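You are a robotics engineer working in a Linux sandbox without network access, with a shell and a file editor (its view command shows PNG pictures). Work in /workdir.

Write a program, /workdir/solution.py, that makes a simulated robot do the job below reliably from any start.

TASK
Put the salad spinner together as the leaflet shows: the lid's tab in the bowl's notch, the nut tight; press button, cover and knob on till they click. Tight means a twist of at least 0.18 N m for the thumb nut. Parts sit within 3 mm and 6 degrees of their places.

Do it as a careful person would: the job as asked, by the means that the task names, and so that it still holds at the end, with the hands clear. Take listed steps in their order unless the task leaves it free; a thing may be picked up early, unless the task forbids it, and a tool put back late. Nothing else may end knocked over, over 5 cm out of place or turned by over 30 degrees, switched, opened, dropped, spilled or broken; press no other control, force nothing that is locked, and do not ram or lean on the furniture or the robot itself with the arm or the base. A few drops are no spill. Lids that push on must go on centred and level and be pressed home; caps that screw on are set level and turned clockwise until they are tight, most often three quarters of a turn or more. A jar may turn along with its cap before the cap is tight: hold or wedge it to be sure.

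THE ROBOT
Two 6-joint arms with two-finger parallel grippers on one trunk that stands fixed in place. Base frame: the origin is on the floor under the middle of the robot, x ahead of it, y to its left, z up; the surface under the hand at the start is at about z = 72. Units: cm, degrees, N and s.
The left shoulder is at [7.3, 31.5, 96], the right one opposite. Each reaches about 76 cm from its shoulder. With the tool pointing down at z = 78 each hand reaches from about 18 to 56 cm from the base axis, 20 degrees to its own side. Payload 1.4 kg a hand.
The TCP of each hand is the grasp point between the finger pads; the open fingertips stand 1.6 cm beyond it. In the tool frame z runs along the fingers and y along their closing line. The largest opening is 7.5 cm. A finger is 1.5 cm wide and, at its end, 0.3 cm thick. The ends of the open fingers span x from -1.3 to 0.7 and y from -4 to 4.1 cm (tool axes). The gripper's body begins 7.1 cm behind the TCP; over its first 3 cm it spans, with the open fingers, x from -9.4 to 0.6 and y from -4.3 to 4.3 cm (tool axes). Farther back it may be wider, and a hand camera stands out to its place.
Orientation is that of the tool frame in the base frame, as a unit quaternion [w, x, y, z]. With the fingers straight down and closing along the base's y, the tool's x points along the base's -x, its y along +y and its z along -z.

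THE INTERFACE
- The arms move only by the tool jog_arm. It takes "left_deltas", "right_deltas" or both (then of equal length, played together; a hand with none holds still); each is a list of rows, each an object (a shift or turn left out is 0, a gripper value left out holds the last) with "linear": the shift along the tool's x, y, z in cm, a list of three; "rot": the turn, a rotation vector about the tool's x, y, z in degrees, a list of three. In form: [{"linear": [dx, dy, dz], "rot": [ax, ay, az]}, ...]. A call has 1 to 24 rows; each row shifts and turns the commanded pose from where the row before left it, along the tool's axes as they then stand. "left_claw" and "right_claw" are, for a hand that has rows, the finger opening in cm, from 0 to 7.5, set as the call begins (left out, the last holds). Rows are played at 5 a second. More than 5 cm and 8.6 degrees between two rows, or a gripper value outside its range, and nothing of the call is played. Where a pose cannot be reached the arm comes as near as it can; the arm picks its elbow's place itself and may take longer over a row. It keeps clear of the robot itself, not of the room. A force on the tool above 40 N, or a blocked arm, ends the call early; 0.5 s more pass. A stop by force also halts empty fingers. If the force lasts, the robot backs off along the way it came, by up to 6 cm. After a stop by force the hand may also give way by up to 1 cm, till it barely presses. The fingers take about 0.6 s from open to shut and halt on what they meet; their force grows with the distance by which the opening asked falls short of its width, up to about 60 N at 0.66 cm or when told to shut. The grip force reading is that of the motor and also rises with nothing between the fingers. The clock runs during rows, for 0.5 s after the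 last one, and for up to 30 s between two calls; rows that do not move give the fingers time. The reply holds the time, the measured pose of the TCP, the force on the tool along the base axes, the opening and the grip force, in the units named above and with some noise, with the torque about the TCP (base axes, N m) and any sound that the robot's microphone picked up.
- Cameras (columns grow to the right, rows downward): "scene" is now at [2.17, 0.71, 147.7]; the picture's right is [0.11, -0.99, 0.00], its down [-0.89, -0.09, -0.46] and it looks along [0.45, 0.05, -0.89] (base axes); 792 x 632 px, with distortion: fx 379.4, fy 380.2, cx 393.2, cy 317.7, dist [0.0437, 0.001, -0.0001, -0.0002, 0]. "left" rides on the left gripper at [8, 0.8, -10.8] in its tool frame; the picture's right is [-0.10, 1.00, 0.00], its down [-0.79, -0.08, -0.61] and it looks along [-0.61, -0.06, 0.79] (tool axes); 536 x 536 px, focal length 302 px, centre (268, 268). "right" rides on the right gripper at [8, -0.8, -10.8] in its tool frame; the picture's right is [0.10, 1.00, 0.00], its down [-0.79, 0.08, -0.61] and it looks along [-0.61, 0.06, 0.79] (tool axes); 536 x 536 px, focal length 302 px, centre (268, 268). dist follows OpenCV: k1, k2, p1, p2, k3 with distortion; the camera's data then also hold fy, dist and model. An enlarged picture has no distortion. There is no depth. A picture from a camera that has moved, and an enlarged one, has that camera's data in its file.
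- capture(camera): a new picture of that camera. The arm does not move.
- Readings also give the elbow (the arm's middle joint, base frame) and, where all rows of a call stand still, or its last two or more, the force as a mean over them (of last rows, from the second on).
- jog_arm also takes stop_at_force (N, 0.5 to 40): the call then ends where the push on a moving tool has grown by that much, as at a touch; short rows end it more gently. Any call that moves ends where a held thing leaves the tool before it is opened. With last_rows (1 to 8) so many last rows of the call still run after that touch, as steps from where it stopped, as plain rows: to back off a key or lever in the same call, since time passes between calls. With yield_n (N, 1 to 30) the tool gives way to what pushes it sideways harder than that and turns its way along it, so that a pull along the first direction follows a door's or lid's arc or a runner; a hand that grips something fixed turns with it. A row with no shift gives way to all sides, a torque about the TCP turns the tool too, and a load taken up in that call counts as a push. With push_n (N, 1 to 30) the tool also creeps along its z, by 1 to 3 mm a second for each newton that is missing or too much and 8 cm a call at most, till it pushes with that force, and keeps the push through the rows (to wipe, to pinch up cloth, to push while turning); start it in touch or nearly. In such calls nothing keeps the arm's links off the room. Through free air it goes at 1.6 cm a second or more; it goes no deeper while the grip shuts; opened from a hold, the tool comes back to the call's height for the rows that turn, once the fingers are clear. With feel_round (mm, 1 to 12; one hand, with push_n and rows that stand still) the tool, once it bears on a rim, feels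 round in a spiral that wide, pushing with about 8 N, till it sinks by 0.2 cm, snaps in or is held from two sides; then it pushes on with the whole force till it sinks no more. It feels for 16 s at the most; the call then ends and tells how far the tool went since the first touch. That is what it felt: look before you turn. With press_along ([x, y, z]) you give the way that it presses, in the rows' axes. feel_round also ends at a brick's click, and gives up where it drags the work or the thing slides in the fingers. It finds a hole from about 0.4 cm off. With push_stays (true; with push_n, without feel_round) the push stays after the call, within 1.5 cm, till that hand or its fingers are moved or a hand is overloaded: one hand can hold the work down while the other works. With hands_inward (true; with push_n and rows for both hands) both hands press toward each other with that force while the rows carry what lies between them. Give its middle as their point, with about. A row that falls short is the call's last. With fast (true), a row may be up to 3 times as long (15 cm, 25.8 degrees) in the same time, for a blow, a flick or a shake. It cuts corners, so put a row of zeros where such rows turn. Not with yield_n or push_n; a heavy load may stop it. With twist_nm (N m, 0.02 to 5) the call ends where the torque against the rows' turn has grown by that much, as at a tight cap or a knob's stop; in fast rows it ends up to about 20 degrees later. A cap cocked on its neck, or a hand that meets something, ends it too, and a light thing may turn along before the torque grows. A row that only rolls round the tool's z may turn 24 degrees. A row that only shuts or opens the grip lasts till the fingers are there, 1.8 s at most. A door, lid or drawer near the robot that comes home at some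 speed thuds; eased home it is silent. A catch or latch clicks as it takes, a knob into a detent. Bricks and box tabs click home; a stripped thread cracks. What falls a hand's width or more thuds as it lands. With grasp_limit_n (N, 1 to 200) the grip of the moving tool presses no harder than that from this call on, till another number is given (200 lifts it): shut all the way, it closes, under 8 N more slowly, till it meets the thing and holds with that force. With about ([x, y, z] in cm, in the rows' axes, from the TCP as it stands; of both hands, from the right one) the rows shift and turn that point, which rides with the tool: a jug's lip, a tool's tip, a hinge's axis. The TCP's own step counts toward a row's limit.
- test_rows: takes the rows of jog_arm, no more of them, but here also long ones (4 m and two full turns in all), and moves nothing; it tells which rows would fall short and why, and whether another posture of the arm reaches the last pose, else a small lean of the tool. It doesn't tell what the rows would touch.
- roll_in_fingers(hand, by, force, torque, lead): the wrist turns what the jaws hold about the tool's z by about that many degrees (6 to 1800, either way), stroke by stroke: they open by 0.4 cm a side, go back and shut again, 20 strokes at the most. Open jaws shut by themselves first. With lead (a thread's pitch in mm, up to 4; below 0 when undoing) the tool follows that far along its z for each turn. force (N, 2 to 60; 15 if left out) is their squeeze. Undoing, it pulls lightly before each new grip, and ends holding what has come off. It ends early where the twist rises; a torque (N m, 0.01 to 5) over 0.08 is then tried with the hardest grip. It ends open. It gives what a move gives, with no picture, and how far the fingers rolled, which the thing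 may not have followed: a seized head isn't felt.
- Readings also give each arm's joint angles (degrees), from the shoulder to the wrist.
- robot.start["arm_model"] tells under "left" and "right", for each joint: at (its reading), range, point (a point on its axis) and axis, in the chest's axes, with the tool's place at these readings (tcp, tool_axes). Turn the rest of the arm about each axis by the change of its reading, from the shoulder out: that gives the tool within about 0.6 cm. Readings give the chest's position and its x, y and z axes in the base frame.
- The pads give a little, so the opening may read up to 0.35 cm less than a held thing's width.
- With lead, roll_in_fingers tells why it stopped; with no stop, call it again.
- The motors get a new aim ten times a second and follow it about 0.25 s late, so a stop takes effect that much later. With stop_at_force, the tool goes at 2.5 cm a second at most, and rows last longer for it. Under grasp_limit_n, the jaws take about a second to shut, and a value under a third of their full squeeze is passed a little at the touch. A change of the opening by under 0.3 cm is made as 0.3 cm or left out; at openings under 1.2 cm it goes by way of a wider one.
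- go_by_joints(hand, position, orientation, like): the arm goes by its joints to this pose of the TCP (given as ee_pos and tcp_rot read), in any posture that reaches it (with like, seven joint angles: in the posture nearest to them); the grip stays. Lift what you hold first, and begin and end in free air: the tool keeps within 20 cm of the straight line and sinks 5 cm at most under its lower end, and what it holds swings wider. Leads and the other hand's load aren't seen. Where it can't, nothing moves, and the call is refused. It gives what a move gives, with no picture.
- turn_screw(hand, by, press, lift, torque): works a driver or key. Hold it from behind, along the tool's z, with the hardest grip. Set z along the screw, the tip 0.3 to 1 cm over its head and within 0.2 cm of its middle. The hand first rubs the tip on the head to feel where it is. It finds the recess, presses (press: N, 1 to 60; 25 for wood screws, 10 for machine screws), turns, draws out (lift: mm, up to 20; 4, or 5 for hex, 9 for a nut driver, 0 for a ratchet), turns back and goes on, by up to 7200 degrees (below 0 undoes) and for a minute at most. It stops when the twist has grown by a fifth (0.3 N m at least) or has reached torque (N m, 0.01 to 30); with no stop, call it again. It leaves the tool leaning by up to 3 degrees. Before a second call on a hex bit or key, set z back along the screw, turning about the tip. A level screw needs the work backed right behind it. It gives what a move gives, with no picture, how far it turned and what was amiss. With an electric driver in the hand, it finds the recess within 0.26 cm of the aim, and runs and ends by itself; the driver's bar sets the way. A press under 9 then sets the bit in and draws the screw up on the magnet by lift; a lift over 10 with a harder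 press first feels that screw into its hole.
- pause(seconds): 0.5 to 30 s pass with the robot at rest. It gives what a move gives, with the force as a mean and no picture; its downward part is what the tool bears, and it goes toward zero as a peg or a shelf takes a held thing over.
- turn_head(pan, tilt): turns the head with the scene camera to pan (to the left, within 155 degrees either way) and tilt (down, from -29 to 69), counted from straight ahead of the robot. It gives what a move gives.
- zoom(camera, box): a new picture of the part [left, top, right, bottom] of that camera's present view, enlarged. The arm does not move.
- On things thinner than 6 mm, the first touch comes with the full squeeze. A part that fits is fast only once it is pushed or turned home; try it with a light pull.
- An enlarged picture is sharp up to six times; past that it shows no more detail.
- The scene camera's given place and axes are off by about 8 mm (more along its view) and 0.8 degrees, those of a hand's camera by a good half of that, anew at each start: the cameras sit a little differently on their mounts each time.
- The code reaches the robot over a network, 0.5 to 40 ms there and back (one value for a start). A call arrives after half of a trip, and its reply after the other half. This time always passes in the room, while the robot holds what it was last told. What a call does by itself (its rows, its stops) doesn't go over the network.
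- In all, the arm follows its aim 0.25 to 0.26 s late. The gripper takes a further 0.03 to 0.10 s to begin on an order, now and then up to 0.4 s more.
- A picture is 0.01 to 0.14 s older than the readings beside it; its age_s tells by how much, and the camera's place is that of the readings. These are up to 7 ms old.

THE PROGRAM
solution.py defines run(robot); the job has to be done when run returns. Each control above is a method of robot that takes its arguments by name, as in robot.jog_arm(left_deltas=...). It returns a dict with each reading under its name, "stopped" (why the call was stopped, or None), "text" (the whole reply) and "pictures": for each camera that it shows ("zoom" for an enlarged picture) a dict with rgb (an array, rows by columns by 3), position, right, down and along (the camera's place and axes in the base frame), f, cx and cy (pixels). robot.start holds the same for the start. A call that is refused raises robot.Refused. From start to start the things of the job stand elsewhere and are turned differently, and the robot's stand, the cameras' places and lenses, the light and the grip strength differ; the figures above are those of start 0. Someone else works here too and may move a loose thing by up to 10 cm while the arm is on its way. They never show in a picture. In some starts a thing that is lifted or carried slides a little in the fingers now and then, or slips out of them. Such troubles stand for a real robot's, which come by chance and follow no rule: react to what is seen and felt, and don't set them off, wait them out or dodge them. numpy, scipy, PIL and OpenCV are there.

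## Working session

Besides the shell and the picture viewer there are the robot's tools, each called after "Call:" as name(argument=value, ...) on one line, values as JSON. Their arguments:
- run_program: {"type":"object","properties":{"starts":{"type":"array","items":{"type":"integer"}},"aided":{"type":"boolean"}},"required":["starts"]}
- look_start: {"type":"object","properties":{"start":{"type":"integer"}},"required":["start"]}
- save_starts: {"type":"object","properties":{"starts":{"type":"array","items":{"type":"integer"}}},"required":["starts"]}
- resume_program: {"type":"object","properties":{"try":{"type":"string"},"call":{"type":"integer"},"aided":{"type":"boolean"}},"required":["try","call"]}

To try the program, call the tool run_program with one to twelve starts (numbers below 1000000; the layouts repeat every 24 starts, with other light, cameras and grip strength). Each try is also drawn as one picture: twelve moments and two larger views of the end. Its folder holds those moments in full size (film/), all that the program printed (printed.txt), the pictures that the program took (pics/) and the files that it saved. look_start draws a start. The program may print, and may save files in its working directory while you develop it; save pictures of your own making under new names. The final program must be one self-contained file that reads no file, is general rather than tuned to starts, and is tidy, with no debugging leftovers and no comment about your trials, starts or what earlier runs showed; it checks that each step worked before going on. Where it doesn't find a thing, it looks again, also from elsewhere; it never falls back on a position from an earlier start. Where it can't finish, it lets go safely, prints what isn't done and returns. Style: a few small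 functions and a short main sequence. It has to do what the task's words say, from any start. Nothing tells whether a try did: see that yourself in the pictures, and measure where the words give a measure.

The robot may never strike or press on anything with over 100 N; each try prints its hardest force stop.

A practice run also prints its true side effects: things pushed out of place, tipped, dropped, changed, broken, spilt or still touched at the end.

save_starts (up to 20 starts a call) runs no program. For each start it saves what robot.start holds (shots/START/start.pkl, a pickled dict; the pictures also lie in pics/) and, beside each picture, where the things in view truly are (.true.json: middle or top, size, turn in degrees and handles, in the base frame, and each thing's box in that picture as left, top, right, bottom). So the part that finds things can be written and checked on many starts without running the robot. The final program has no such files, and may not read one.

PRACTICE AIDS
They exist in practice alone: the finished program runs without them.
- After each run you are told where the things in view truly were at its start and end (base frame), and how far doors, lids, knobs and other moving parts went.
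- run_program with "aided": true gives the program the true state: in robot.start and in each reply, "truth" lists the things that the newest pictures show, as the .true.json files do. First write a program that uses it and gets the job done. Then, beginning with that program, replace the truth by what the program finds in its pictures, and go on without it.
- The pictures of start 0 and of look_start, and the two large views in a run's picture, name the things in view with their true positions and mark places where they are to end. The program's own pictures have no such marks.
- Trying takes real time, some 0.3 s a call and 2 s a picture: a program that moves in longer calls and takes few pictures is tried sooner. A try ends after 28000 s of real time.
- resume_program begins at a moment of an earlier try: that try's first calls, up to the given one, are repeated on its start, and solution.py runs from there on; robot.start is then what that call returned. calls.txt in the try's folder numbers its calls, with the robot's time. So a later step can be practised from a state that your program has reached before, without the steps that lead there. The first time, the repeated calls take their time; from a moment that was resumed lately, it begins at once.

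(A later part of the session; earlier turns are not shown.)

```bash
cd /workdir && sed -n 440,726p solution.py
```

```text
SWAY = {'bush': 36, 'small gear': 38, 'large gear': 42, 'crank': 70, 'nut': 36}
# The thickness of the hollow parts.
WALLS = {'bowl': 0.5, 'basket': 0.5}
ROUND = range(0, 360, 15)


def grips_of(name, holds):
    """The tool poses, in a part's frame, in which it can be held; their widths; and what each costs."""
    grips = []
    for rank, (points, headings, width) in enumerate(holds):
        # Fingers that lean far would catch the small gear's teeth before its short hub.
        leans = range(-30, 31, 5) if name == 'small gear' and width < 2 else range(-180, 180, 5)
        for point, heading in zip(np.broadcast_to(points, (len(headings), 3)), headings):
            for lean in leans:
                depth = np.interp(abs(lean), (45, 65, 115, 135), (0, 0.55, 0.55, 0.1))
                grips.append((hand_pose(point, heading, lean) @ pose(depth * UP - TIP), width, 0.6 * rank))
    if name == 'knob':
        grips += [(pose(SHAPES[name].middle) @ turn(z=spin) @ turn(x=side) @ hand_pose(UP, 0, 0), 3.3, 0.6)
                  for spin in range(0, 360, 10) for side in (90, -90)]
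    return [np.array(column) for column in zip(*grips)]


class Part:
    """What is known of a part.

    blob: core radius, outer radius and height of its patch of colour;
    period: the turn that leaves it unchanged (0 if it is round);
    leaning, lying: the tilts at which it may be found on an edge or on its side;
    holds: (point where the fingertips may cross it, headings of the hand, width), best first;
    mate, seat: the part that carries it, and its origin in that part's frame;
    gates: heights over the seat where it must be centred, and how well;
    drop: how far over the seat it may be let go; play: how far it may be turned and still go on."""

    def __init__(self, name, colour=None, blob=None, period=0, leaning=(), lying=(), holds=(), mate=None, seat=None,
                 gates=(), drop=0.1, play=0):
        self.name, self.shape, self.colour, self.blob = name, SHAPES[name], colour, blob
        self.period, self.leaning, self.lying, self.grips = period, leaning, lying, grips_of(name, holds)
        self.mate, self.seat, self.gates, self.drop, self.play = mate, seat, gates, drop, play
        self.big = self.shape.radius > 6
        self.pose, self.letdowns, self.placed, self.fast, self.tight = None, [], False, False, False

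    def points(self):
        return apply(self.pose, self.shape.points)

    def middle(self):
        return apply(self.pose, self.shape.middle)

    def attitudes(self):
        """The ways it may be turned as it lies about."""
        spins = np.arange(3) * 120 / SPOKES[self.name] if self.name in SPOKES else np.arange(0, self.period or 1, 15)
        flat = [turn(y=angle) @ turn(z=spin) for angle in ([0] if self.big else [0, 180]) for spin in spins]
        leaning = [turn(z=a) @ turn(y=angle) @ turn(z=spin - a) for angle in self.leaning
                   for a in range(0, 360, 60 if angle < 25 else 30) for spin in spins]
        step, rolls = (30, spins) if self.period < 360 else (10, (0, 90, 180, 270))
        lying = [turn(z=a) @ turn(y=angle) @ turn(z=roll) for angle in self.lying
                 for a in range(0, 360, step) for roll in rolls]
        return flat + leaning + lying

    def refuted(self, T):
        """Whether a pose like this has twice come to nothing."""
        return sum(np.linalg.norm((P - T)[:3, 3]) < 3 and P[:3, 2] @ T[:3, 2] > 0.8 for P in self.letdowns) > 1

    def odds(self, T):
        """Parts mostly stand upright."""
        if self.refuted(T):
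            return 0.6
        if tilt(T) < 4 or self.name == 'knob':
            return 1.0
        return 0.85 if self.name == 'crank' and tilt(T) > 40 else 0.96

    def twin(self, T, like):
        """Of the poses that look the same as T, the one nearest to another."""
        spin = -yaw_of(inv(like) @ T)
        return T @ turn(z=self.period * round(spin / self.period) if self.period else spin)

    def shun(self, grip):
        """Make grips turned like this one, which went wrong, a worse choice."""
        grips, _, ranks = self.grips
        ranks += 0.7 * ((grips[:, :3, :3] * grip[:3, :3]).sum((1, 2)) > 2.85)

    def shun_width(self, width):
        """Make the hold of this width a worse choice: a board's edge, say, may keep the fingers from it."""
        _, widths, ranks = self.grips
        ranks += 0.8 * (widths == width)
        ranks -= ranks.min()


def make_parts():
    """The parts in the leaflet's order."""
    rim = [[apply(turn(z=a), (0, y, z)) for a in ROUND for y in (8.22, -8.22)] for z in (6.45, 6.7)]
    parts = [
        Part('bowl'),
        Part('basket', 'green', (7.0, 15.0, 4.0),
             holds=[(points, np.repeat(ROUND, 2), 0.46) for points in rim],
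             mate='bowl', seat=(0, 0, 0.9), gates=[(9.0, 0.5), (1.9, 0.15)], drop=1.3),
        Part('drive plate', 'white', (7.0, 13.0, 1.7), period=90,
             holds=[((0, 0, 1.0), ROUND, 1.54), ((0, 0, 1.7), ROUND, 1.54), ((0, 0, 2.9), ROUND, 0.8)],
             mate='bowl', seat=(0, 0, 8.72), gates=[(2.3, 0.25), (0.8, 0.12)], drop=0.2, play=1),
        Part('lid', 'white', (8.0, 14.0, 1.8), period=360,
             holds=[((*AXLE, 2.0), ROUND, 0.76), ((*AXLE, 3.2), ROUND, 0.76), ((*BOSS, 0.5), ROUND, 3.0)],
             mate='bowl', seat=(0, 0, 10.29), gates=[(3.0, 0.25), (0.7, 0.1)], drop=0.03, play=1),
        Part('bush', 'black', (1.7, 3.5, 1.2), leaning=(20, 40), lying=(90,),
             holds=[((0, 0, 0.7), ROUND, 3.2), ((0, 0, 0.95), ROUND, 3.2)],
             mate='lid', seat=(0, 0, -0.6), gates=[(3.05, 0.12), (1.65, 0.1), (0.62, 0.06)], drop=0.3),
        Part('small gear', 'yellow', (1.3, 3.0, 1.2), period=90, leaning=(20, 38), lying=(113, 90, 70),
             holds=[((0, 0, 0.42), ROUND, 2.6), ((0, 0, 0.6), ROUND, 2.6), ((0, 0, 1.15), ROUND, 1.76)],
             mate='drive plate', seat=(0, 0, 2.45), gates=[(1.55, 0.04)], drop=0.3, play=10),
        Part('large gear', 'orange', (2.5, 5.0, 1.5), period=90, leaning=(17,), lying=(120,),
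             holds=[((0, 0, 1.4), ROUND, 2.04), ((0, 0, 1.9), ROUND, 2.04), ((0, 0, 0.45), ROUND, 4.85)],
             mate='lid', seat=(*AXLE, 0.85), gates=[(4.63, 0.06), (1.1, 0.1)], drop=0.2, play=3),
        Part('button', 'red', (1.6, 3.5, 1.6), leaning=(30, 100), lying=(73,),
             holds=[((0, 0, 1.85), ROUND, 2.8)],
             mate='lid', seat=(*BOSS, 0.02), gates=[(1.38, 0.1)], drop=0.3),
        Part('cover', 'green', (4.0, 8.0, 2.5), period=360, leaning=(9,), lying=(90,),
             holds=[((0, 0, 1.5), (0, 180), 5.8), ((0, 0, 2.1), (0, 180), 5.8)],
             mate='lid', seat=(AXLE[0] - 1.41, 0, 0), gates=[(5.5, 0.4), (2.6, 0.2), (1.75, 0.1), (0.6, 0.06)],
             drop=0.05, play=0.3),
        Part('crank', 'white', (2.2, 6.0, 1.2), period=360, leaning=(18,), lying=(90, 163),
             holds=[((*PIN, 1.2), ROUND, 0.8), ((*PIN, 1.5), ROUND, 0.8), ((0.6, 0, 0.45), (0, 180), 2.8)],
             mate='large gear', seat=(0, 0, 2.6), gates=[(2.05, 0.15), (0.9, 0.04)], drop=0.05, play=6),
        Part('nut', 'black', (1.5, 3.5, 1.2), leaning=(18, 35), lying=(90,),
             holds=[((0, 0, 0.45), ROUND, 2.6), ((0, 0, 0.7), ROUND, 2.6)],
             mate='lid', seat=(*AXLE, 4.37 + THREAD), gates=[(0.4, 0.06)], drop=0.05),
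        Part('knob', 'green', (1.6, 3.8, 1.7), leaning=(60, 110), lying=(86,),
             holds=[((0, 0, 1.2), ROUND, 2.4), ((0, 0, 1.8), ROUND, 2.4)],
             mate='crank', seat=(*PIN, 0.9), gates=[(1.7, 0.08)], drop=0.6)]
    return {part.name: part for part in parts}


# ---------------------------------------------------------------- finding the parts

# Shares of matching edges: enough to look no further, and enough if nothing fits better.
SURE, LIKELY = 0.68, 0.6


def likeness(view, colour):
    """Which pixels of the view have this colour."""
    hsv = cv2.cvtColor(view.smooth / 255, cv2.COLOR_RGB2HSV) * [0.5, 255, 1]
    hsv[..., 0] = (hsv[..., 0] + 20) % 180 - 20
    hsv[..., 2] /= np.median(hsv[..., 2])
    if colour == 'black':
        hsv[..., 1] *= np.minimum(2 * hsv[..., 2], 1)
    if colour in ('yellow', 'orange'):
        # Only their strength tells these from wood, so a pale picture is strengthened.
        hsv[..., 1] *= 100 / np.clip(np.percentile(hsv[..., 1], 80), 80, 100)
    low, high = np.transpose(COLOURS[colour])
    return ((hsv > low) & (hsv < high)).all(2)


def silhouette(view, shape, T):
    mask = np.zeros(view.rgb.shape[:2], np.uint8)
    for corners in np.clip(view.project(apply(T, shape.triangles))[0], -3000, 3000).round().astype(np.int32):
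        cv2.fillConvexPoly(mask, corners, 1)
    return mask


def blobs(view, part, known):
    """Places on the table with a patch of the part's colour and size, likeliest first."""
    if part.name == 'bowl':
        guesses = [pose([x, y, TABLE]) for x in (40, 52, 64) for y in range(-48, 49, 12)]
        fits = search(view, part.shape, guesses, 7, keep=8, doubt=(1.0, 0.5))
        return [view.seen_at(apply(T, part.shape.middle), TABLE + part.shape.middle[2]) for _, T in fits]
    if part.colour == 'white':
        mask = view.smooth.min(2) / np.median(view.smooth.max(2))
    else:
        mask = likeness(view, part.colour).astype(np.float32)
    for other in known:
        if other.colour == part.colour:
            mask[cv2.dilate(silhouette(view, other.shape, other.pose), np.ones((5, 5))) > 0] = np.median(mask)
    core, around, height = part.blob
    x, y = np.mgrid[15:90:0.3, -78:78:0.3]
    grid = np.dstack([x, y, np.full_like(x, TABLE + height)])
    uv = view.project(grid)[0].astype(np.float32)
    plan = cv2.GaussianBlur(cv2.remap(mask, uv[..., 0], uv[..., 1], cv2.INTER_LINEAR), (0, 0), core / 0.6)
    ring = [np.roll(plan, shift, (0, 1)) for shift in circle(around / 0.3, 12).round().astype(int)]
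    response = (plan - np.sort(ring, axis=0)[-3]) * (x > 23) * (x < (78 if part.big else 71))
    peaks = (response >= cv2.dilate(response, np.ones((int(around * 4) | 1,) * 2))) & (response > 0.08)
    return grid[peaks][np.argsort(-response[peaks])]


def resting(part, attitude, x, y, floor):
    """The part's pose, so turned, with its middle over (x, y) and its lowest point on the floor."""
    points, middle = apply(attitude, part.shape.points), apply(attitude, part.shape.middle)
    return pose([x - middle[0], y - middle[1], floor - points[:, 2].min()]) @ attitude


def grounded(view, part, T, floor):
    """A small part's distance is told better by the table under it than by its size."""
    ray = unit(apply(T, part.shape.middle) - view.eye)
    return T if part.big else pose(ray * (floor - apply(T, part.shape.points)[:, 2].min()) / ray[2]) @ T


def overlap(view, part, T, liking, blockers):
    """How well the part's colour fills its silhouette and ends with it; 1 where colour tells nothing."""
    if part.big or part.colour == 'white':
        return 1.0
    inside = silhouette(view, part.shape, T)
    width = int(0.25 * view.f / view.project(T[:3, 3])[1]) + 2
    around = cv2.dilate(inside, np.ones((2 * width + 1,) * 2)) > 0
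    for body, place in blockers:
        if isinstance(body, Hand):
            around &= silhouette(view, body, place) == 0
    inside, liking = (inside > 0) & around, liking & around
    return min(1.0, 0.25 + (inside & liking).sum() / max(1, (inside | liking).sum()))


def polish(view, shape, T, blockers, doubt):
    """Fit afresh from poses close by, since edges that lie close together are easily mistaken."""
    best = fit(view, shape, T, blockers, (3, 1.8), doubt)
    for _ in range(3):
        score, T = best
        pivot = apply(T, shape.middle)
        depth = view.project(pivot)[1]
        size = min(0.03 * shape.radius + 0.04, 8 * depth / view.f)
        ray = unit(pivot - view.eye) * min(depth / shape.radius, 3 * doubt[0] / size)
        axes = np.array([*view.camera[:3, :2].T, ray])
        shifts = np.r_[axes, -axes, 2 * axes[2:], -2 * axes[2:]] * size
        turns = np.r_[axes[:2], -axes[:2]] * min(np.degrees(1.5 * size / shape.radius), doubt[len(doubt) // 2])
        for step in np.r_[np.c_[shifts, 0 * shifts], np.c_[0 * turns, turns]]:
            best = max(best, fit(view, shape, nudged(T, step, pivot), blockers, (4, 2.5, 1.8), doubt, 400), key=first)
        if best[0] < score + 0.02:
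            break
    return best


def match(view, part, guesses, slack, doubt, blockers=(), twins=True):
    """The best fit near any of the guesses, as (score, pose); edges and colour both count."""
    liking = None if part.big else likeness(view, part.colour)
    groups = filter(None, ([T for T in guesses if (tilt(T) < 40) == upright] for upright in (True, False)))
    fits = sum((search(view, part.shape, G, slack, liking, blockers, 5 if part.big else 10, doubt) for G in groups), [])
    if not fits:
        return 0.0, guesses[0]
    T = max(fits, key=lambda item: item[0] * overlap(view, part, item[1], liking, blockers) * part.odds(item[1]))[1]
    if part.name == 'bowl':
        T = mark_turn(view, T)
    score, T = polish(view, part.shape, T, blockers, doubt)
    if twins and part.name in TWINS:
        twins = [T @ turn(z=a) for a in TWINS[part.name]]
        score, T = max((fit(view, part.shape, P, blockers, (6, 3, 1.8), doubt, 1500) for P in twins), key=first)
    score *= max(overlap(view, part, T, liking, blockers), 0.8)
    return min(score, LIKELY + 0.01) if part.refuted(T) else score, T


def mark_turn(view, T):
    """Turn the bowl's pose so that its mark lies on the green triangle under the notch, if that shows."""
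    x, z = np.mgrid[-1.4:1.41:0.1, 6.5:8.6:0.25].reshape(2, -1)
    inside = np.clip(((z - 7.1) * 0.9 / 1.75 - abs(x)) / 0.3 + 0.5, 0, 1)
    spins, lifts = np.mgrid[-180:180:0.2, -0.75:0.8:0.25].reshape(2, -1, 1)
    angles = np.radians(spins) + x / 9.6
    points = apply(T, np.dstack([9.6 * np.sin(angles), -9.6 * np.cos(angles), z + lifts]))
    uv = view.project(points)[0].astype(np.float32)
    green = cv2.remap(likeness(view, 'green').astype(np.float32), uv[..., 0], uv[..., 1], cv2.INTER_LINEAR)
    response = green @ (inside / inside.sum() - 1.5 * (1 - inside) / (1 - inside).sum())
    return T @ turn(z=spins[response.argmax(), 0]) if response.max() > 0.55 else T


def locate(view, part, spot, attitudes, floors, doubt):
    """Fit the part, in one of the attitudes on one of the floors, to the patch of colour at the spot."""
    guesses = []
    for floor in floors:
        for attitude in attitudes:
            level = apply(resting(part, attitude, 0, 0, floor), part.shape.middle)[2]
            guesses.append(resting(part, attitude, *view.seen_at(spot, level)[:2], floor))
    return match(view, part, guesses, min(4.0, 0.8 + 0.7 * part.shape.radius), doubt)


def locate_fallen(view, part, spot):
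    """Fit a big part that may have fallen on its side, on the table or into the bowl: roughly, then ever better."""
    def telling(T):
        """A disc on edge would fit any line, and its plain underside any round thing."""
        return part.name == 'basket' or T[:3, 2] @ unit(view.eye - spot) > 0.45

    attitudes = [turn(z=a) @ turn(y=angle) @ turn(z=-a) for angle in range(0, 106, 15)
                 for a in np.linspace(0, 360, int(24 * np.sin(np.radians(angle))) + 1, endpoint=False)]
    attitudes, plain = list(filter(telling, attitudes)), view.without_detail()
    rough = [locate(plain, part, spot, attitudes, [floor], (2, 15))[1] for floor in (72.5, 76, 79, 82)]
    best = max((match(view, part, [T], 1.5, (2, 15)) for T in rough), key=first)
    for _ in range(2):
        pivot = apply(best[1], part.shape.middle)
        ray = unit(pivot - view.eye)
        guesses = [nudged(best[1] @ turn(z=spin), np.r_[way * ray, *lean, 0], pivot)
                   for spin in range(0, part.period or 1, 15) for way in (0, -3, 3) for lean in [(0, 0), *circle(8, 6)]]
        best = max(best, match(view, part, guesses, 2.5, (2, 15)), key=first)
    return best[0] * telling(best[1]), best[1]


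# ---------------------------------------------------------------- cameras and arms
```

```bash
cd /workdir && sed -n 1245,1480p solution.py
```

```text
STAND = Shape(prism(oblong(50, 96), 74, 96, at=(-7, 0)))
TABLE_CORNERS = (28, 64, TABLE), (28, -64, TABLE), (80, 0, TABLE)
# Till the nut holds it down, the crank tips by its own weight.
TIPPED = [rise(0.67 * share) @ turn(y=17 * share) for share in (0, 0.5, 1)]
# Once pressed on, these count as pieces of the lid's shape.
ON_LID = ('button', 'cover')


def astray(T, seat):
    """How far a pose is from a seat: across and up in cm, and its tilt."""
    offset = inv(seat) @ T
    return np.array([np.linalg.norm(offset[:2, 3]), abs(offset[2, 3]), tilt(offset)])


class Scene:
    """The robot and the parts, as far as they are known."""

    def __init__(self, robot):
        self.robot, self.head, self.facing = robot, None, None
        self.arms = [Arm(robot, side) for side in SIDE]
        self.parts = make_parts()
        self.bowl, self.lid, self.crank = self.parts['bowl'], self.parts['lid'], self.parts['crank']
        self.bowl.placed = True

    def others(self, part):
        return [other for other in self.parts.values() if other is not part and other.pose is not None]

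    def blockers(self, part):
        """What may hide some of the part: not the clear bowl, nor what lies under it or is a piece of the lid."""
        def hides(other):
            under = other.big and part.big and part.placed
            if other is self.bowl or other.placed and (under or other.name in ON_LID):
                return False
            return np.linalg.norm((other.pose - part.pose)[:2, 3]) < other.shape.radius + part.shape.radius + 6

        near = [(other.shape, other.pose) for other in self.others(part) if hides(other)]
        return near + [arm.blocker() for arm in self.arms if not arm.parked]

    # ------------------------------------------------------------ finding things

    def floor(self, view, spot):
        """The height of what the view shows at a spot: the lid, or else the table."""
        if self.lid.placed:
            centre = self.lid.pose[:3, 3]
            if np.linalg.norm((view.seen_at(spot, centre[2] + 1) - centre)[:2]) < 10:
                return centre[2]
        return TABLE + 0.4

    def viewpoints(self):
        """The scene camera, twice, and then the hand cameras over the table."""
        yield from (self.head, self.head)
        for arm in self.arms:
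            for x, y, heading in ((34, 46, 30), (30, 30, 0), (34, 12, -30)):
                self.travel(arm, hand_pose((x, y * SIDE[arm.side], 98), heading * SIDE[arm.side], 0))
                yield arm
            self.park(arm)

    def spy(self, eye, part, floors, doubt, fallen):
        """The best fit of the part to the patches of its colour that this camera shows, as (score, pose)."""
        wide, best = eye.look(TABLE_CORNERS, 0), (0.0, None)
        for spot in blobs(wide, part, self.others(part))[:8]:
            view, floor = eye.look([spot], part.shape.radius + 4), self.floor(wide, spot)
            if fallen:
                score, T = locate_fallen(view, part, spot)
            else:
                score, T = locate(view, part, spot, part.attitudes(), floors or (floor,), doubt)
            best = max(best, (score, grounded(view, part, T, floor)), key=first)
            if score > SURE:
                break
        return best

    def find(self, part, floors=None, doubt=(0.5, 15), enough=LIKELY):
        """Look for the part on the whole table, from one place after another till a fit is good enough."""
        best = (0.0, None)
        for looks, eye in enumerate(self.viewpoints()):
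            fallen = looks and part.big and not floors and best[0] <= LIKELY
            best = max(best, self.spy(eye, part, floors, doubt, fallen), key=first)
            if best[0] > enough:
                break
        if eye is not self.head:
            self.park(eye)
        if best[0] <= LIKELY:
            raise Failure('the %s is nowhere to be seen' % part.name)
        part.pose = best[1]

    def refind(self, part):
        """Look for the part where it was last seen, and else everywhere."""
        view = self.head.look([part.middle()], part.shape.radius + 4)
        score, T = match(view, part, [part.pose], 2.0, (0.5, 8), self.blockers(part), False)
        floor = part.points()[:, 2].min()
        if score > SURE:
            part.pose = grounded(view, part, T, floor if floor > 77 else TABLE + 0.4)
        else:
            self.find(part, enough=SURE)

    def survey(self):
        """Find all parts; the three big ones, which lie flat on boards, tell how the scene camera is off."""
        for arm in self.arms:
            self.park(arm)
        self.head = Head(self.robot)
        big = [self.parts[name] for name in ('basket', 'drive plate', 'lid')]
        for part in big:
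            self.find(part, (71.5, 73, 74.5), (2, 10))
        eye, up = self.head.pose[:3, 3], unit(np.median([part.pose[:3, 2] for part in big], axis=0))
        level = pose(eye, rot(np.degrees(np.cross(up, UP)))) @ pose(-eye)
        boards = np.array([(level @ part.pose)[2, 3] for part in big]) - [0, 1.02, 1.12]
        for thing in big + [self.head]:
            thing.pose = rise(BOARD - np.median(boards)) @ level @ thing.pose
        self.find(self.bowl, (TABLE,), (0.15, 0.3))
        self.facing = yaw_of(self.bowl.pose)
        for part in sorted(self.parts.values(), key=lambda part: -part.shape.radius):
            if not part.big:
                self.find(part)

    # ------------------------------------------------------------ following the spinner

    def track(self):
        """Follow the spinner, by its uppermost big part, if it has been shifted or turned."""
        top = [part for part in self.parts.values() if part.big and part.placed][-1]
        doubt = (1, 1, 0.03, 0.3, 0.3, 4)
        for slack, sweep, blockers in ((1.0, 20, self.blockers(top)), (12.0, 90, ())):
            guesses = [top.pose @ turn(z=a) for a in (range(-sweep, sweep + 1, 5) if top is self.lid else [0])]
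            view = self.head.look(top.points(), slack + 1.5)
            score, T = match(view, top, guesses, slack, doubt, blockers, top is not self.lid)
            if abs(T[2, 3] - top.pose[2, 3]) > 0.4:
                level = pose(view.seen_at(T[:3, 3], top.pose[2, 3])) @ turn(z=yaw_of(T))
                score, T = fit(view, top.shape, level, blockers, (6, 3, 1.8), doubt)
            if score > 0.5:
                return self.follow(view, top, T)

    def follow(self, view, top, T):
        """Move all that is put together along with its uppermost big part; only the lid turns the rest."""
        spin = wrap(yaw_of(inv(top.pose) @ T), top.period or 1)
        shift = pose([*T[:2, 3], 0]) @ turn(z=spin * (top is self.lid)) @ pose([*-top.pose[:2, 3], 0])
        for part in self.parts.values():
            if part.placed:
                part.pose = shift @ part.pose
        if top is not self.lid:
            top.pose = top.pose @ turn(z=spin)
            self.bowl.pose = mark_turn(view, self.bowl.pose)
        if self.crank.placed:
            self.track_crank(view)

    def track_crank(self, view):
        """The crank may turn along with the nut, and it rises as the nut comes down."""
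        hub = self.parts['large gear'].pose @ pose(self.crank.seat)
        guesses = [hub @ turn(z=a) @ T for a in range(0, 360, 10) for T in TIPPED]
        score, T = match(view, self.crank, guesses, 0.5, (0.2, 5), self.blockers(self.crank))
        if score > 0.5:
            self.crank.pose = T if tilt(T) > 3 else hub @ turn(z=yaw_of(inv(hub) @ T))

    def register(self, arm, part, wide, again=True):
        """Take the hand's bearings from the lid, or close to the knob from the crank. Gives its view of the part."""
        mark = self.crank if part.name == 'knob' and not wide else self.lid
        view = arm.look(part.points(), 20 if wide else 3.5 if mark is self.lid else 5)
        shape, blockers = mark.shape, self.blockers(mark)
        score, T = fit(view, shape, mark.pose, blockers, (12, 6, 3, 1.5), (0.5, 2) if wide else (0.2, 0.25))
        if wide or score < 0.5:
            guesses = [mark.pose @ turn(z=a) for a in ((0, -8, 8) if wide else (0,))]
            score, T = max([(score, T)] + search(view, shape, guesses, 2.5, None, blockers, doubt=(1, 3)), key=first)
            score, T = polish(view, shape, T, blockers, (0.5, 2))
        if score < 0.48 and again and not wide:
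            self.register(arm, part, True)
            return self.register(arm, part, False, False)
        if score < 0.4:
            raise Mishap('the %s is out of sight' % mark.name)
        arm.pin(T, mark.pose)
        return view.moved(mark.pose @ inv(T))

    # ------------------------------------------------------------ moving about

    def travel(self, arm, target):
        """Up, in front of the leaflet, across and down. Small parts, which roll if they drop, are carried low."""
        points, others = hand_points(7.5), self.others(arm.load)
        slope, stride = (2, 7) if arm.load and not arm.load.big else (0, 25)
        if arm.load:
            points = np.r_[points, np.pad(apply(arm.held, arm.load.shape.points), ((0, 0), (0, 1)))]
        things = np.array([[*part.middle()[:2], part.shape.radius, part.points()[:, 2].max()] for part in others]
                          + [[0, 0, 999, BOARD if others else 90]])

        def raised(T):
            hand = apply(T, points[:, :3])
            gaps = np.linalg.norm(hand[:, None, :2] - things[:, :2], axis=2) - things[:, 2] - points[:, 3:]
            tops = (things[:, 3] - slope * np.maximum(gaps - 5, 0)).max(1)
            return arm.within(rise(max(0, *tops + 3 + points[:, 3] / 2 - hand[:, 2])) @ T, -52)

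        def drawn(T):
            return raised(pose([min(0, 67 - apply(T, points[:, :3])[:, 0].max()), 0, 0]) @ T)

        ends = np.clip(arm.joints(np.array([drawn(arm.pose), drawn(target)])), LOW, HIGH)
        across = [drawn(arm.place(q)) for q in np.linspace(*ends, 2 + int(np.ptp(ends, axis=0).max() / stride))]
        near = np.linalg.norm((target - arm.pose)[:2, 3]) < 3
        arm.go(*([] if near else [raised(arm.pose), *across, raised(target)]), target)

    def park(self, arm):
        arm.unpin()
        self.travel(arm, arm.place(np.array([50 * SIDE[arm.side], 0, 0, -10, 0, 0])))
        arm.parked = True

    def seats(self, part):
        """The poses in which the part may go on: gears in mesh, the crank pointing outward."""
        def spin(name):
            return yaw_of(inv(self.bowl.pose) @ self.parts[name].pose)

        spins = np.arange(0.0, 360, 30 if part.name == 'drive plate' else part.period or 15)
        if part.name == 'large gear':
            spins -= wrap(spin('small gear'), 30) / 2
        if part is self.crank:
            spins -= 90 * round(spin('large gear') / 90)
        return [self.parts[part.mate].pose @ pose(part.seat) @ turn(z=a) for a in spins]

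    def seat(self, part, like):
        return min(self.seats(part), key=lambda T: abs(yaw_of(inv(like) @ T)))

    def spots(self, part):
        return free_spots(self.head.look(TABLE_CORNERS, 0), part, self.others(part))

    def planner(self, part, goals):
        things = [(other.shape, other.pose, WALLS.get(other.name)) for other in self.others(part)]
        return Planner(self.arms, part, goals, things + [(STAND, np.eye(4), None)], self.head.pose[:3, 3])

    def plan(self, part):
        """The move that takes the part to its seat, or first to where it can be taken better."""
        planner = self.planner(part, self.seats(part))
        move = planner.direct(part.pose)
        if not part.big and (not move or move.cost > 3):
            move = planner.detour(part.pose, self.spots(part), move.cost if move else planner.plenty + 25) or move
        if not move:
            part.letdowns.append(part.pose)
            raise Mishap('it is out of reach')
        return move


# ---------------------------------------------------------------- getting to know the arms

def find_lens(arm):
```

```bash
cd /workdir && sed -n 1480,1963p solution.py
```

```text
def find_lens(arm):
    """The hand camera's pose in the tool frame, from the fingers that it shows, as (score, pose)."""
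    tips = fingertips(7.5)
    view = arm.look(apply(arm.pose, tips.points), 1.5)
    score, T = search(view, tips, [arm.pose], 1.5, doubt=(0.5, 0.3))[0]
    return score, inv(T) @ arm.pose @ arm.lens


def learn_from(bowl, arm):
    """Correct the arm's offsets from the bowl, if its camera shows that clearly."""
    view = arm.look(bowl.points(), 5)
    score, T = search(view, bowl.shape, [bowl.pose], 5, blockers=[arm.blocker()], doubt=(3, 8))[0]
    score, T = polish(view, bowl.shape, T, [arm.blocker()], (2, 5))
    if score > 0.5:
        arm.learn(T, bowl.pose)


def calibrate(scene, arm):
    """Look at the fingers and the bowl from three sides. Gives whether the bowl was seen, and stood still."""
    arm.offsets, arm.doubt, before = np.zeros(9), arm.DOUBT, scene.bowl.pose
    way = unit(np.r_[before[:2, 3] - [6, 30 * SIDE[arm.side]], 0])
    heading, best = np.degrees(np.arctan2(way[1], way[0])), (0, arm.lens)
    for back, height, lean, swing in ((10, 22, 10, 0), (4, 20, 25, 15), (2, 18, 35, -15)):
        scene.travel(arm, arm.within(hand_pose(before[:3, 3] + height * UP - back * way, heading + swing, lean), -35))
        best = max(best, find_lens(arm), key=first)
        arm.lens = best[1]
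        learn_from(scene.bowl, arm)
    scene.park(arm)
    scene.track()
    return arm.offsets.any() and astray(scene.bowl.pose, before)[0] < 0.5


# ---------------------------------------------------------------- measuring with the hand at work

def sight(scene, arm, part, slack):
    """Refine the pose of a loose part with the hand camera. Its twins are told apart only from afar."""
    view, blockers = arm.look(part.points(), slack + 0.5), scene.blockers(part)
    score, T = match(view, part, [part.pose], slack, (slack / 2, 8), blockers, slack > 1)
    if score < 0.45:
        part.letdowns.append(part.pose)
        raise Mishap('it is not where it was')
    before, part.pose = part.pose, part.twin(T, part.pose)
    if np.linalg.norm(twist(before, part.pose)[3:]) > 10 * slack:
        raise Mishap('it lies otherwise than it seemed')


def gauge(scene, arm, view, wide):
    """Measure how a small part sits in the fingers."""
    part = arm.load
    guess = part.pose = arm.pose @ arm.held
    blockers = scene.blockers(part)
    score, T = fit(view, part.shape, guess, blockers, (6, 3, 1.5), (0.05, 2))
    if wide or score < 0.85 * arm.clarity:
        guesses = [guess @ turn(z=a) for a in (range(-12, 13, 6) if part.period else [0])]
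        score, T = max((score, T), match(view, part, guesses, 0.8, (0.4, 8), blockers, False), key=first)
        arm.clarity = score if wide else max(score, 0.93 * arm.clarity)
    if score < 0.45:
        raise Mishap('it has slipped')
    part.pose = part.twin(T, guess)
    arm.held = inv(arm.pose) @ part.pose


def watch_big(scene, arm, wide):
    """Measure a big part in the hand with the scene camera."""
    part, guess = arm.load, arm.pose @ arm.held
    view, blockers = scene.head.look(apply(guess, part.shape.points), 1.5), [arm.blocker(0.5)]
    score, T = fit(view, part.shape, guess, blockers, (20, 12, 6, 3, 1.8), (0.5, 2))
    if wide or score < 0.85 * arm.clarity:
        score, T = max((score, T), match(view, part, [guess], 2.5, (1.0, 6), blockers, False), key=first)
        arm.clarity = score
    T = part.twin(T, guess)
    if score < 0.4:
        raise Mishap('it has slipped')
    arm.pin(pose(guess[:3, 3]), pose(T[:3, 3]))
    arm.held = inv(arm.pose) @ T


def watch_small(scene, arm, wide):
    """Measure the hand against the lid, and the part in the hand, in one picture."""
    part, crank = arm.load, scene.crank
    part.pose = arm.pose @ arm.held
    view = scene.register(arm, part, wide)
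    if not wide:
        gauge(scene, arm, view, False)
    elif part.mate == crank.name:
        score, T = fit(view, crank.shape, crank.pose, scene.blockers(crank), (12, 6, 3, 1.5), (0.2, 3))
        crank.pose = T if score > 0.45 else crank.pose


def watch(scene, move, wide=False):
    """Where the held part is from its seat, in the arm's axes."""
    arm = move.arm
    if not move.gripping():
        raise Mishap('it has slipped out')
    (watch_big if arm.load.big else watch_small)(scene, arm, wide)
    arm.load.pose = arm.pose @ arm.held
    move.goal = scene.seat(arm.load, move.goal)
    return -arm.error(move.goal @ inv(arm.held), arm.held[:3, 3])


def inspect(scene, part, arm, seat):
    """Whether the part sits on its seat, as the scene camera shows a big one and the hand camera a small one."""
    part.pose = seat
    view = scene.head.look(part.points(), 1.5) if part.big else scene.register(arm, part, False)
    places, blockers = [seat @ T for T in (TIPPED if part is scene.crank else [turn()])], scene.blockers(part)
    score, T = match(view, part, places, 1.0, (0.5, 5), blockers)
    part.pose = min(places, key=lambda place: astray(T, place)[2])
    limits = (0.6, 0.15, 0.8) if part.big else (0.3, 0.25, 8)
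    part.placed = bool(score > 0.4 and np.all(astray(T, part.pose) < limits))
    if not part.placed:
        part.pose = T
    elif part.name in ('small gear', 'large gear'):
        part.pose = part.pose @ turn(z=wrap(yaw_of(inv(part.pose) @ T), part.period))
    return part.placed


# ---------------------------------------------------------------- taking and setting down

def take(scene, part, move):
    """Come down on the part, on a big one along its axis, looking again at each stage; grip it and lift it."""
    def above(height):
        return (part.pose @ rise(height) if part.big else rise(height) @ part.pose) @ move.grip

    arm = move.arm
    arm.grip(7.5)
    scene.travel(arm, above(6))
    sight(scene, arm, part, 2.5)
    arm.grip(move.width + 1.8)
    arm.go(above(2.5))
    sight(scene, arm, part, 0.8)
    arm.settle(above(2.0), [0.2, 0.15, 0.5, 2, 2, 2], tries=3)
    arm.slide(above(0.3))
    sight(scene, arm, part, 0.4)
    arm.settle(above(0), [0.15, 0.12, 0.1, 2.5, 2.5, 2.5], tries=4)
    arm.relax()
    arm.grip(0)
    if not move.gripping():
        part.shun_width(move.width)
        raise Mishap('the fingers missed it')
    arm.move, arm.load, arm.held, arm.clicked, move.start = move, part, inv(arm.pose) @ part.pose, False, part.pose
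    (arm.go if move.start[2, 3] < 78 else arm.slide)(rise(4) @ arm.pose)
    if not part.big:
        gauge(scene, arm, arm.look(apply(arm.pose @ arm.held, part.shape.points), 1.1), True)


def lay(scene, arm, goal):
    """Set the held part down on the table."""
    scene.travel(arm, rise(2.5) @ goal @ inv(arm.held))
    arm.touch_down(rise(-2.5) @ goal @ inv(arm.held))
    arm.load.pose = arm.pose @ arm.held
    arm.let_go(1.2)


def put_back(scene, arm):
    """Set down what the hand holds, unless that has slipped out or is fast on the spinner."""
    part, move = arm.load, arm.move
    # Fingers that have just lost a part may be closing on the shaft under it.
    arm.grip(0)
    offset = astray(arm.pose @ arm.held, move.goal)
    part.fast = arm.clicked or part.name == 'nut' and np.all(offset < (0.4, 0.3, 10))
    if part.fast or not move.gripping():
        return arm.let_go(1.2)
    if offset[0] < 1.5:
        arm.slide(rise(4) @ arm.pose, free=False)
    arm.unpin()
    lay(scene, arm, move.start if move.start[2, 3] < 78 else resting(part, turn(), *scene.spots(part)[0][:2], BOARD))


def clear_hands(scene):
    """Empty both hands and park them."""
    for arm in scene.arms * 3:
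        try:
            if arm.load and arm.shut:
                put_back(scene, arm)
            elif arm.load or arm.shut:
                arm.let_go(1.2)
            if not arm.parked:
                scene.park(arm)
        except Mishap as mishap:
            print('While clearing the hands:', mishap)


# ---------------------------------------------------------------- putting a part on

CLICKING = ('button', 'cover', 'knob')
# Where to aim next if a part does not go on: cm inward, cm aside, and the turn as a multiple of its play.
AIMS = [(0, 0, 0), (0.06, 0, 0), (0.03, 0.04, 1), (0.03, -0.04, -1), (0.15, 0, 2), (-0.06, 0, -2), (0.06, 0.08, 0),
        (0.06, -0.08, 0), (0.25, 0, 3), (0, 0, -3)]


def over(move, height, outward=0.0, aside=0.0, spin=0.0):
    """The tool pose that holds the part over its seat, with the elbow as it will be at the seat."""
    arm, point = move.arm, move.arm.held[:3, 3]
    q = np.clip(arm.joints(move.goal @ turn(z=spin) @ inv(arm.held)), STEADY, HIGH)
    if tilt(arm.place(q) @ arm.held) > 10:
        raise Mishap('it has turned too far in the fingers')
    T = arm.place(arm.lifted(q, point, height))
    return pose(move.goal[:3, 3] + rot([0, 0, q[0]]) @ [outward, aside, height] - apply(T, point)) @ T


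def align(scene, move, height, tolerance, inward, aside, spin):
    """Hold the part where the shoulder's arc will bring it down on its place. Gives how far it is over the height."""
    arm, part, point = move.arm, move.arm.load, move.arm.held[:3, 3]
    # A hand that leans outward slides outward as it bears down, so it starts a little inward.
    lean = np.clip((arm.pose[:3, 2] @ arm.radial())[0] / 0.3, 0, 1)
    slant, play = 1.2 if part.shape.radius > 4 else 2.5, np.clip(2 * part.play, 0.6, 1.2) if part.period else 8
    limits = np.array([max(tolerance, 0.08 * lean), tolerance, max(tolerance, 0.2), slant, slant, play])
    arm.slide(over(move, height + 0.55, spin=spin), point, free=False)
    slope = np.divide(*arm.jacobian(point)[[0, 2], 1])
    for step in range(10):
        watch(scene, move)
        target = over(move, height + 0.35, 0.35 * slope - 0.04 * lean - inward, aside, spin)
        miss = arm.error(target, point)
        miss[0] -= slope * miss[2]
        off = np.abs(miss) > 1.3 * limits
        # Only the jerky joints can take out a tilt, so the position must give way for that.
        leeway = 0.25 if step < 6 and off[3:5].any() else 0
        if not off.any() or not arm.nudge(target, np.maximum(limits, leeway), point):
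            break
    if np.linalg.norm(miss[:2]) > tolerance + 0.6:
        raise Mishap('the hand cannot hold it over its place')
    return 0.35 - miss[2]


def sink(scene, move, height):
    """Lower the part to this height over its seat, if it goes easily. Gives where it then is."""
    arm, point = move.arm, move.arm.held[:3, 3]
    for _ in range(4):
        outward, _, excess = -arm.error(over(move, height), point)[:3]
        if excess > 0.1 and move.gripping():
            # A part that is held up slides outward; once past its place, it is eased off and drawn back.
            way = (0.05, -outward) if outward > 0.25 else (-min(excess + 0.1, 1), 0)
            arm.step(arm.lifted(arm.q, point, *way) - arm.q, free=False)
    return watch(scene, move)


def enter(scene, move, height, tolerance):
    """Sink the part well past the height where it meets its mate."""
    arm, past, shim = move.arm, max(height - 0.75, move.arm.load.drop), move.arm.shim
    for inward, aside, spin in AIMS:
        gap = align(scene, move, height, tolerance, inward, aside, spin * arm.load.play)
        arm.peck(gap, gap + min(0.4, height - past), arm.held[:3, 3])
        after = sink(scene, move, past)
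        if past + 0.2 <= after[2] < height - 0.3:
            after = sink(scene, move, past)
        if after[2] < past + 0.2 and np.linalg.norm(after[:2]) < tolerance + 0.35:
            return
        if abs(yaw_of(arm.shim @ inv(shim))) > 8:
            raise Mishap('it drags the spinner round')
    raise Mishap('it would not go on')


def press(arm):
    """Bear down on the held part, harder and harder, till it clicks."""
    rest = arm.q
    for force in range(3, 31, 3):
        if not arm.clicked:
            arm.send(arm.bearing(rest, force, arm.held[:3, 3]))
    arm.send(arm.bearing(rest, 2, arm.held[:3, 3]))
    if not arm.clicked:
        raise Mishap('it did not click')


def drop_in(scene, arm, basket, seat):
    """Let go of the basket and see that it stays down.

    The outer finger leans on the bowl's rim and, wedged there, would lift both: so the hand is first turned inward."""
    arm.loosen(0.4)
    tip, low = apply(arm.pose, TIP), arm.pose
    for _ in range(3):
        before, low = low, nudged(low, np.r_[0, 0, 0, 8 * unit(np.cross(UP, seat[:3, 3] - tip))], tip)
        for target in (before, low, rise(2.5) @ low):
            arm.slide(target, TIP, free=False)
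        view = scene.head.look(basket.points(), 2)
        score, T = match(view, basket, [seat, basket.pose], 1.5, (0.5, 5), [arm.blocker(0.5)], False)
        if astray(T, seat)[1] < 0.45:
            return


def put(scene, part, move):
    """Bring the held part down on its seat, let go, and see that it sits right."""
    arm, height = move.arm, part.gates[0][0]
    scene.travel(arm, over(move, height + 1.5))
    watch(scene, move, wide=True)
    arm.settle(over(move, height + 1.2), (0.3, 0.3, 0.4, 0.6, 0.6, 0.6), arm.held[:3, 3], 3)
    for gate in part.gates:
        enter(scene, move, *gate)
    spin = sink(scene, move, part.drop - 0.3)[5]
    if part.name in CLICKING:
        press(arm)
    part.fast = arm.clicked or part.name == 'nut'
    if part.name == 'basket':
        drop_in(scene, arm, part, move.goal)
    else:
        arm.let_go(1.0)
    if part.big:
        scene.park(arm)
    if not inspect(scene, part, arm, move.goal @ turn(z=spin * (part is scene.crank))):
        raise Mishap('it does not sit right')


def recheck(scene, part):
    """Whether a part that has come to lie at its seat is on after all."""
    seat, arm = scene.seat(part, part.pose), scene.arms[int(scene.bowl.pose[1, 3] < 0)]
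    if np.any(astray(part.pose, seat) > (1.2, 1.5, 25)) or part.name in CLICKING and not part.fast:
        return False
    if part.fast:
        part.pose, part.placed = seat, True
        return True
    if not part.big:
        scene.travel(arm, hand_pose(scene.lid.pose[:3, 3] + (-2, 0, 10), -35 * SIDE[arm.side], 35))
        scene.register(arm, part, True)
    return inspect(scene, part, arm, seat)


def better_stand(scene):
    """A pose for the spinner, if it has come far round or the hands would hardly reach the cover's seat."""
    lid, cover = scene.lid, scene.parts['cover']

    def effort(T):
        hands = T @ pose(cover.seat) @ cover.grips[0]
        return 0 if cover.placed else min(awkwardness(arm, hands).min() for arm in scene.arms)

    goals = [(pose(lid.pose[:3, 3] - (back, 0, 0)) @ turn(z=scene.facing + a), back / 2 + abs(a) / 25)
             for back in (0, 2, 4) for a in range(-15, 16, 5)]
    goal = min(goals, key=lambda item: effort(item[0]) + item[1])[0]
    needed = effort(lid.pose) > max(3.2, effort(goal) + 1) or abs(wrap(yaw_of(lid.pose) - scene.facing)) > 22
    return goal if needed else None


def swivel(scene, goal):
    """Slide the spinner to this pose by the boss on its lid. Gives whether a hand could get at that."""
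    lid, planner = scene.lid, scene.planner(scene.lid, [goal])
    planner.ranks = np.where(planner.widths > 2, 0, np.inf)
    move = planner.direct(lid.pose)
    if not move:
        return False
    arm, way = move.arm, twist(lid.pose, goal)
    arm.grip(move.width + 1.8)
    scene.travel(arm, rise(6) @ lid.pose @ move.grip)
    for height in (2.5, 0.3):
        scene.register(arm, lid, True)
        arm.slide(rise(height) @ lid.pose @ move.grip)
    scene.register(arm, lid, True)
    arm.settle(lid.pose @ move.grip, [0.15, 0.12, 0.15, 2.5, 2.5, 2.5], tries=4)
    arm.relax()
    arm.grip(0)
    if move.gripping():
        path = arm.joints(np.array([nudged(arm.pose, way * share, lid.pose[:3, 3]) for share in np.linspace(0, 1, 9)]))
        for q in path[1:]:
            arm.send(arm.bearing(q, 3, TIP, path[-1] - path[0]))
    arm.let_go(1.2)
    return True


def mount(scene, part):
    """One go at getting the part onto its seat. Gives whether it is on."""
    scene.refind(part)
    stand = better_stand(scene) if scene.lid.placed else None
    if stand is not None and swivel(scene, stand) or recheck(scene, part):
        return part.placed
    clear_hands(scene)
    move = scene.plan(part)
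    try:
        take(scene, part, move)
        if move.home:
            put(scene, part, move)
        else:
            lay(scene, move.arm, move.goal)
    except Mishap:
        part.shun(move.grip)
        raise
    return part.placed


# ---------------------------------------------------------------- tightening the nut

# The reading of the torque includes up to 0.2 N m of the joints' friction.
TIGHT = 0.42


def see_nut(scene, arm, nut, view):
    """Find the nut on the axle, and take the hand's bearings from it. Gives how far it has still to go down."""
    score, T = match(view, nut, [nut.pose], 1.0, (0.5, 0.5), [arm.blocker()])
    if score < 0.5:
        raise Mishap('it is out of sight')
    nut.pose = pose([*nut.pose[:2, 3], T[2, 3]])
    arm.pin(pose(T[:3, 3]), nut.pose)
    return T[2, 3] - scene.seats(nut)[0][2, 3] + THREAD


def stroke(scene, arm, helper, nut):
    """Turn the open hand back, grip the nut and turn it. Gives whether it got tight."""
    path = arm.arc(apply(nut.pose, 0.85 * UP))
    arm.go(*map(arm.place, path[:np.abs(path - arm.q)[:, 5].argmin() + 1:9][::-1]))
    see_nut(scene, arm, nut, arm.look(nut.points(), 1.5))
    path = arm.arc(apply(nut.pose, 0.85 * UP))
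    arm.settle(arm.place(path[0]), (0.2, 0.12, 0.2, 3, 3, 3), TIP, 4)
    arm.relax()
    if np.abs(arm.error(arm.place(path[0]), TIP)[:3]).max() > 0.35:
        return False
    arm.grip(0, 200)
    tight = 2.2 < arm.opening < 2.62 and arm.screw(path, TIGHT, helper)
    arm.relax()
    arm.grip(4.2)
    return tight


def hold_down(scene, arm):
    """Bear on the lid with the shut fingers, clear of the button, so that the bowl stays where it is."""
    spot = hand_pose(apply(scene.lid.pose, (-7.2, -3.2, 0)), -75, 55) @ pose(-TIP)
    arm.grip(0)
    scene.travel(arm, rise(6) @ spot)
    scene.register(arm, scene.lid, True)
    arm.slide(rise(1.2) @ spot, TIP)
    arm.touch_down(rise(-1.5) @ spot)
    rest = arm.q
    for force in (5, 10, 15):
        arm.send(arm.bearing(rest, force, TIP))


def tighten(scene, nut):
    """Turn the nut till the twist stops it; at the next go, see that it is down. Gives whether it is."""
    helper, arm = scene.arms
    if not nut.tight:
        hold_down(scene, helper)
    path = arm.arc(apply(nut.pose, 3.5 * UP))
    arm.grip(4.2)
    scene.travel(arm, arm.place(path[len(path) // 2]))
    scene.register(arm, nut, True)
    height = see_nut(scene, arm, nut, scene.register(arm, nut, False))
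    if nut.tight:
        nut.tight = height < 0.15
        return nut.tight
    arm.slide(rise(-2.65) @ arm.pose, TIP)
    nut.tight = any(stroke(scene, arm, helper, nut) for _ in range(40))
    return False


# ---------------------------------------------------------------- the job

def persist(scene, step, thing):
    """Repeat a step till it is done, with the hands cleared after each go."""
    for _ in range(10):
        done = False
        try:
            scene.track()
            done = step(scene, thing)
        except Mishap as mishap:
            print('The %s: %s. Trying again.' % (thing.name, mishap))
        clear_hands(scene)
        if done:
            return
    raise Failure('no way was found to %s the %s' % (step.__name__, thing.name))


def assemble(scene):
    for part in scene.parts.values():
        if not part.placed:
            persist(scene, mount, part)
        if part.name in ON_LID:
            scene.lid.shape = Shape(*scene.lid.shape.lofts, *[piece + part.seat for piece in part.shape.lofts])
        if part.name == 'nut' and not part.tight:
            persist(scene, tighten, part)


def report(scene):
    left = [part.name for part in scene.parts.values() if not part.placed]
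    if not scene.parts['nut'].tight:
        left.append('tightening the nut')
    print('Not done: ' + ', '.join(left) if left else 'The spinner is together.')


def run(robot):
    scene = Scene(robot)
    try:
        scene.survey()
        for arm in scene.arms:
            persist(scene, calibrate, arm)
        assemble(scene)
    except (Failure, Mishap, robot.Refused) as trouble:
        print('Stopped:', trouble)
        clear_hands(scene)
    report(scene)
```

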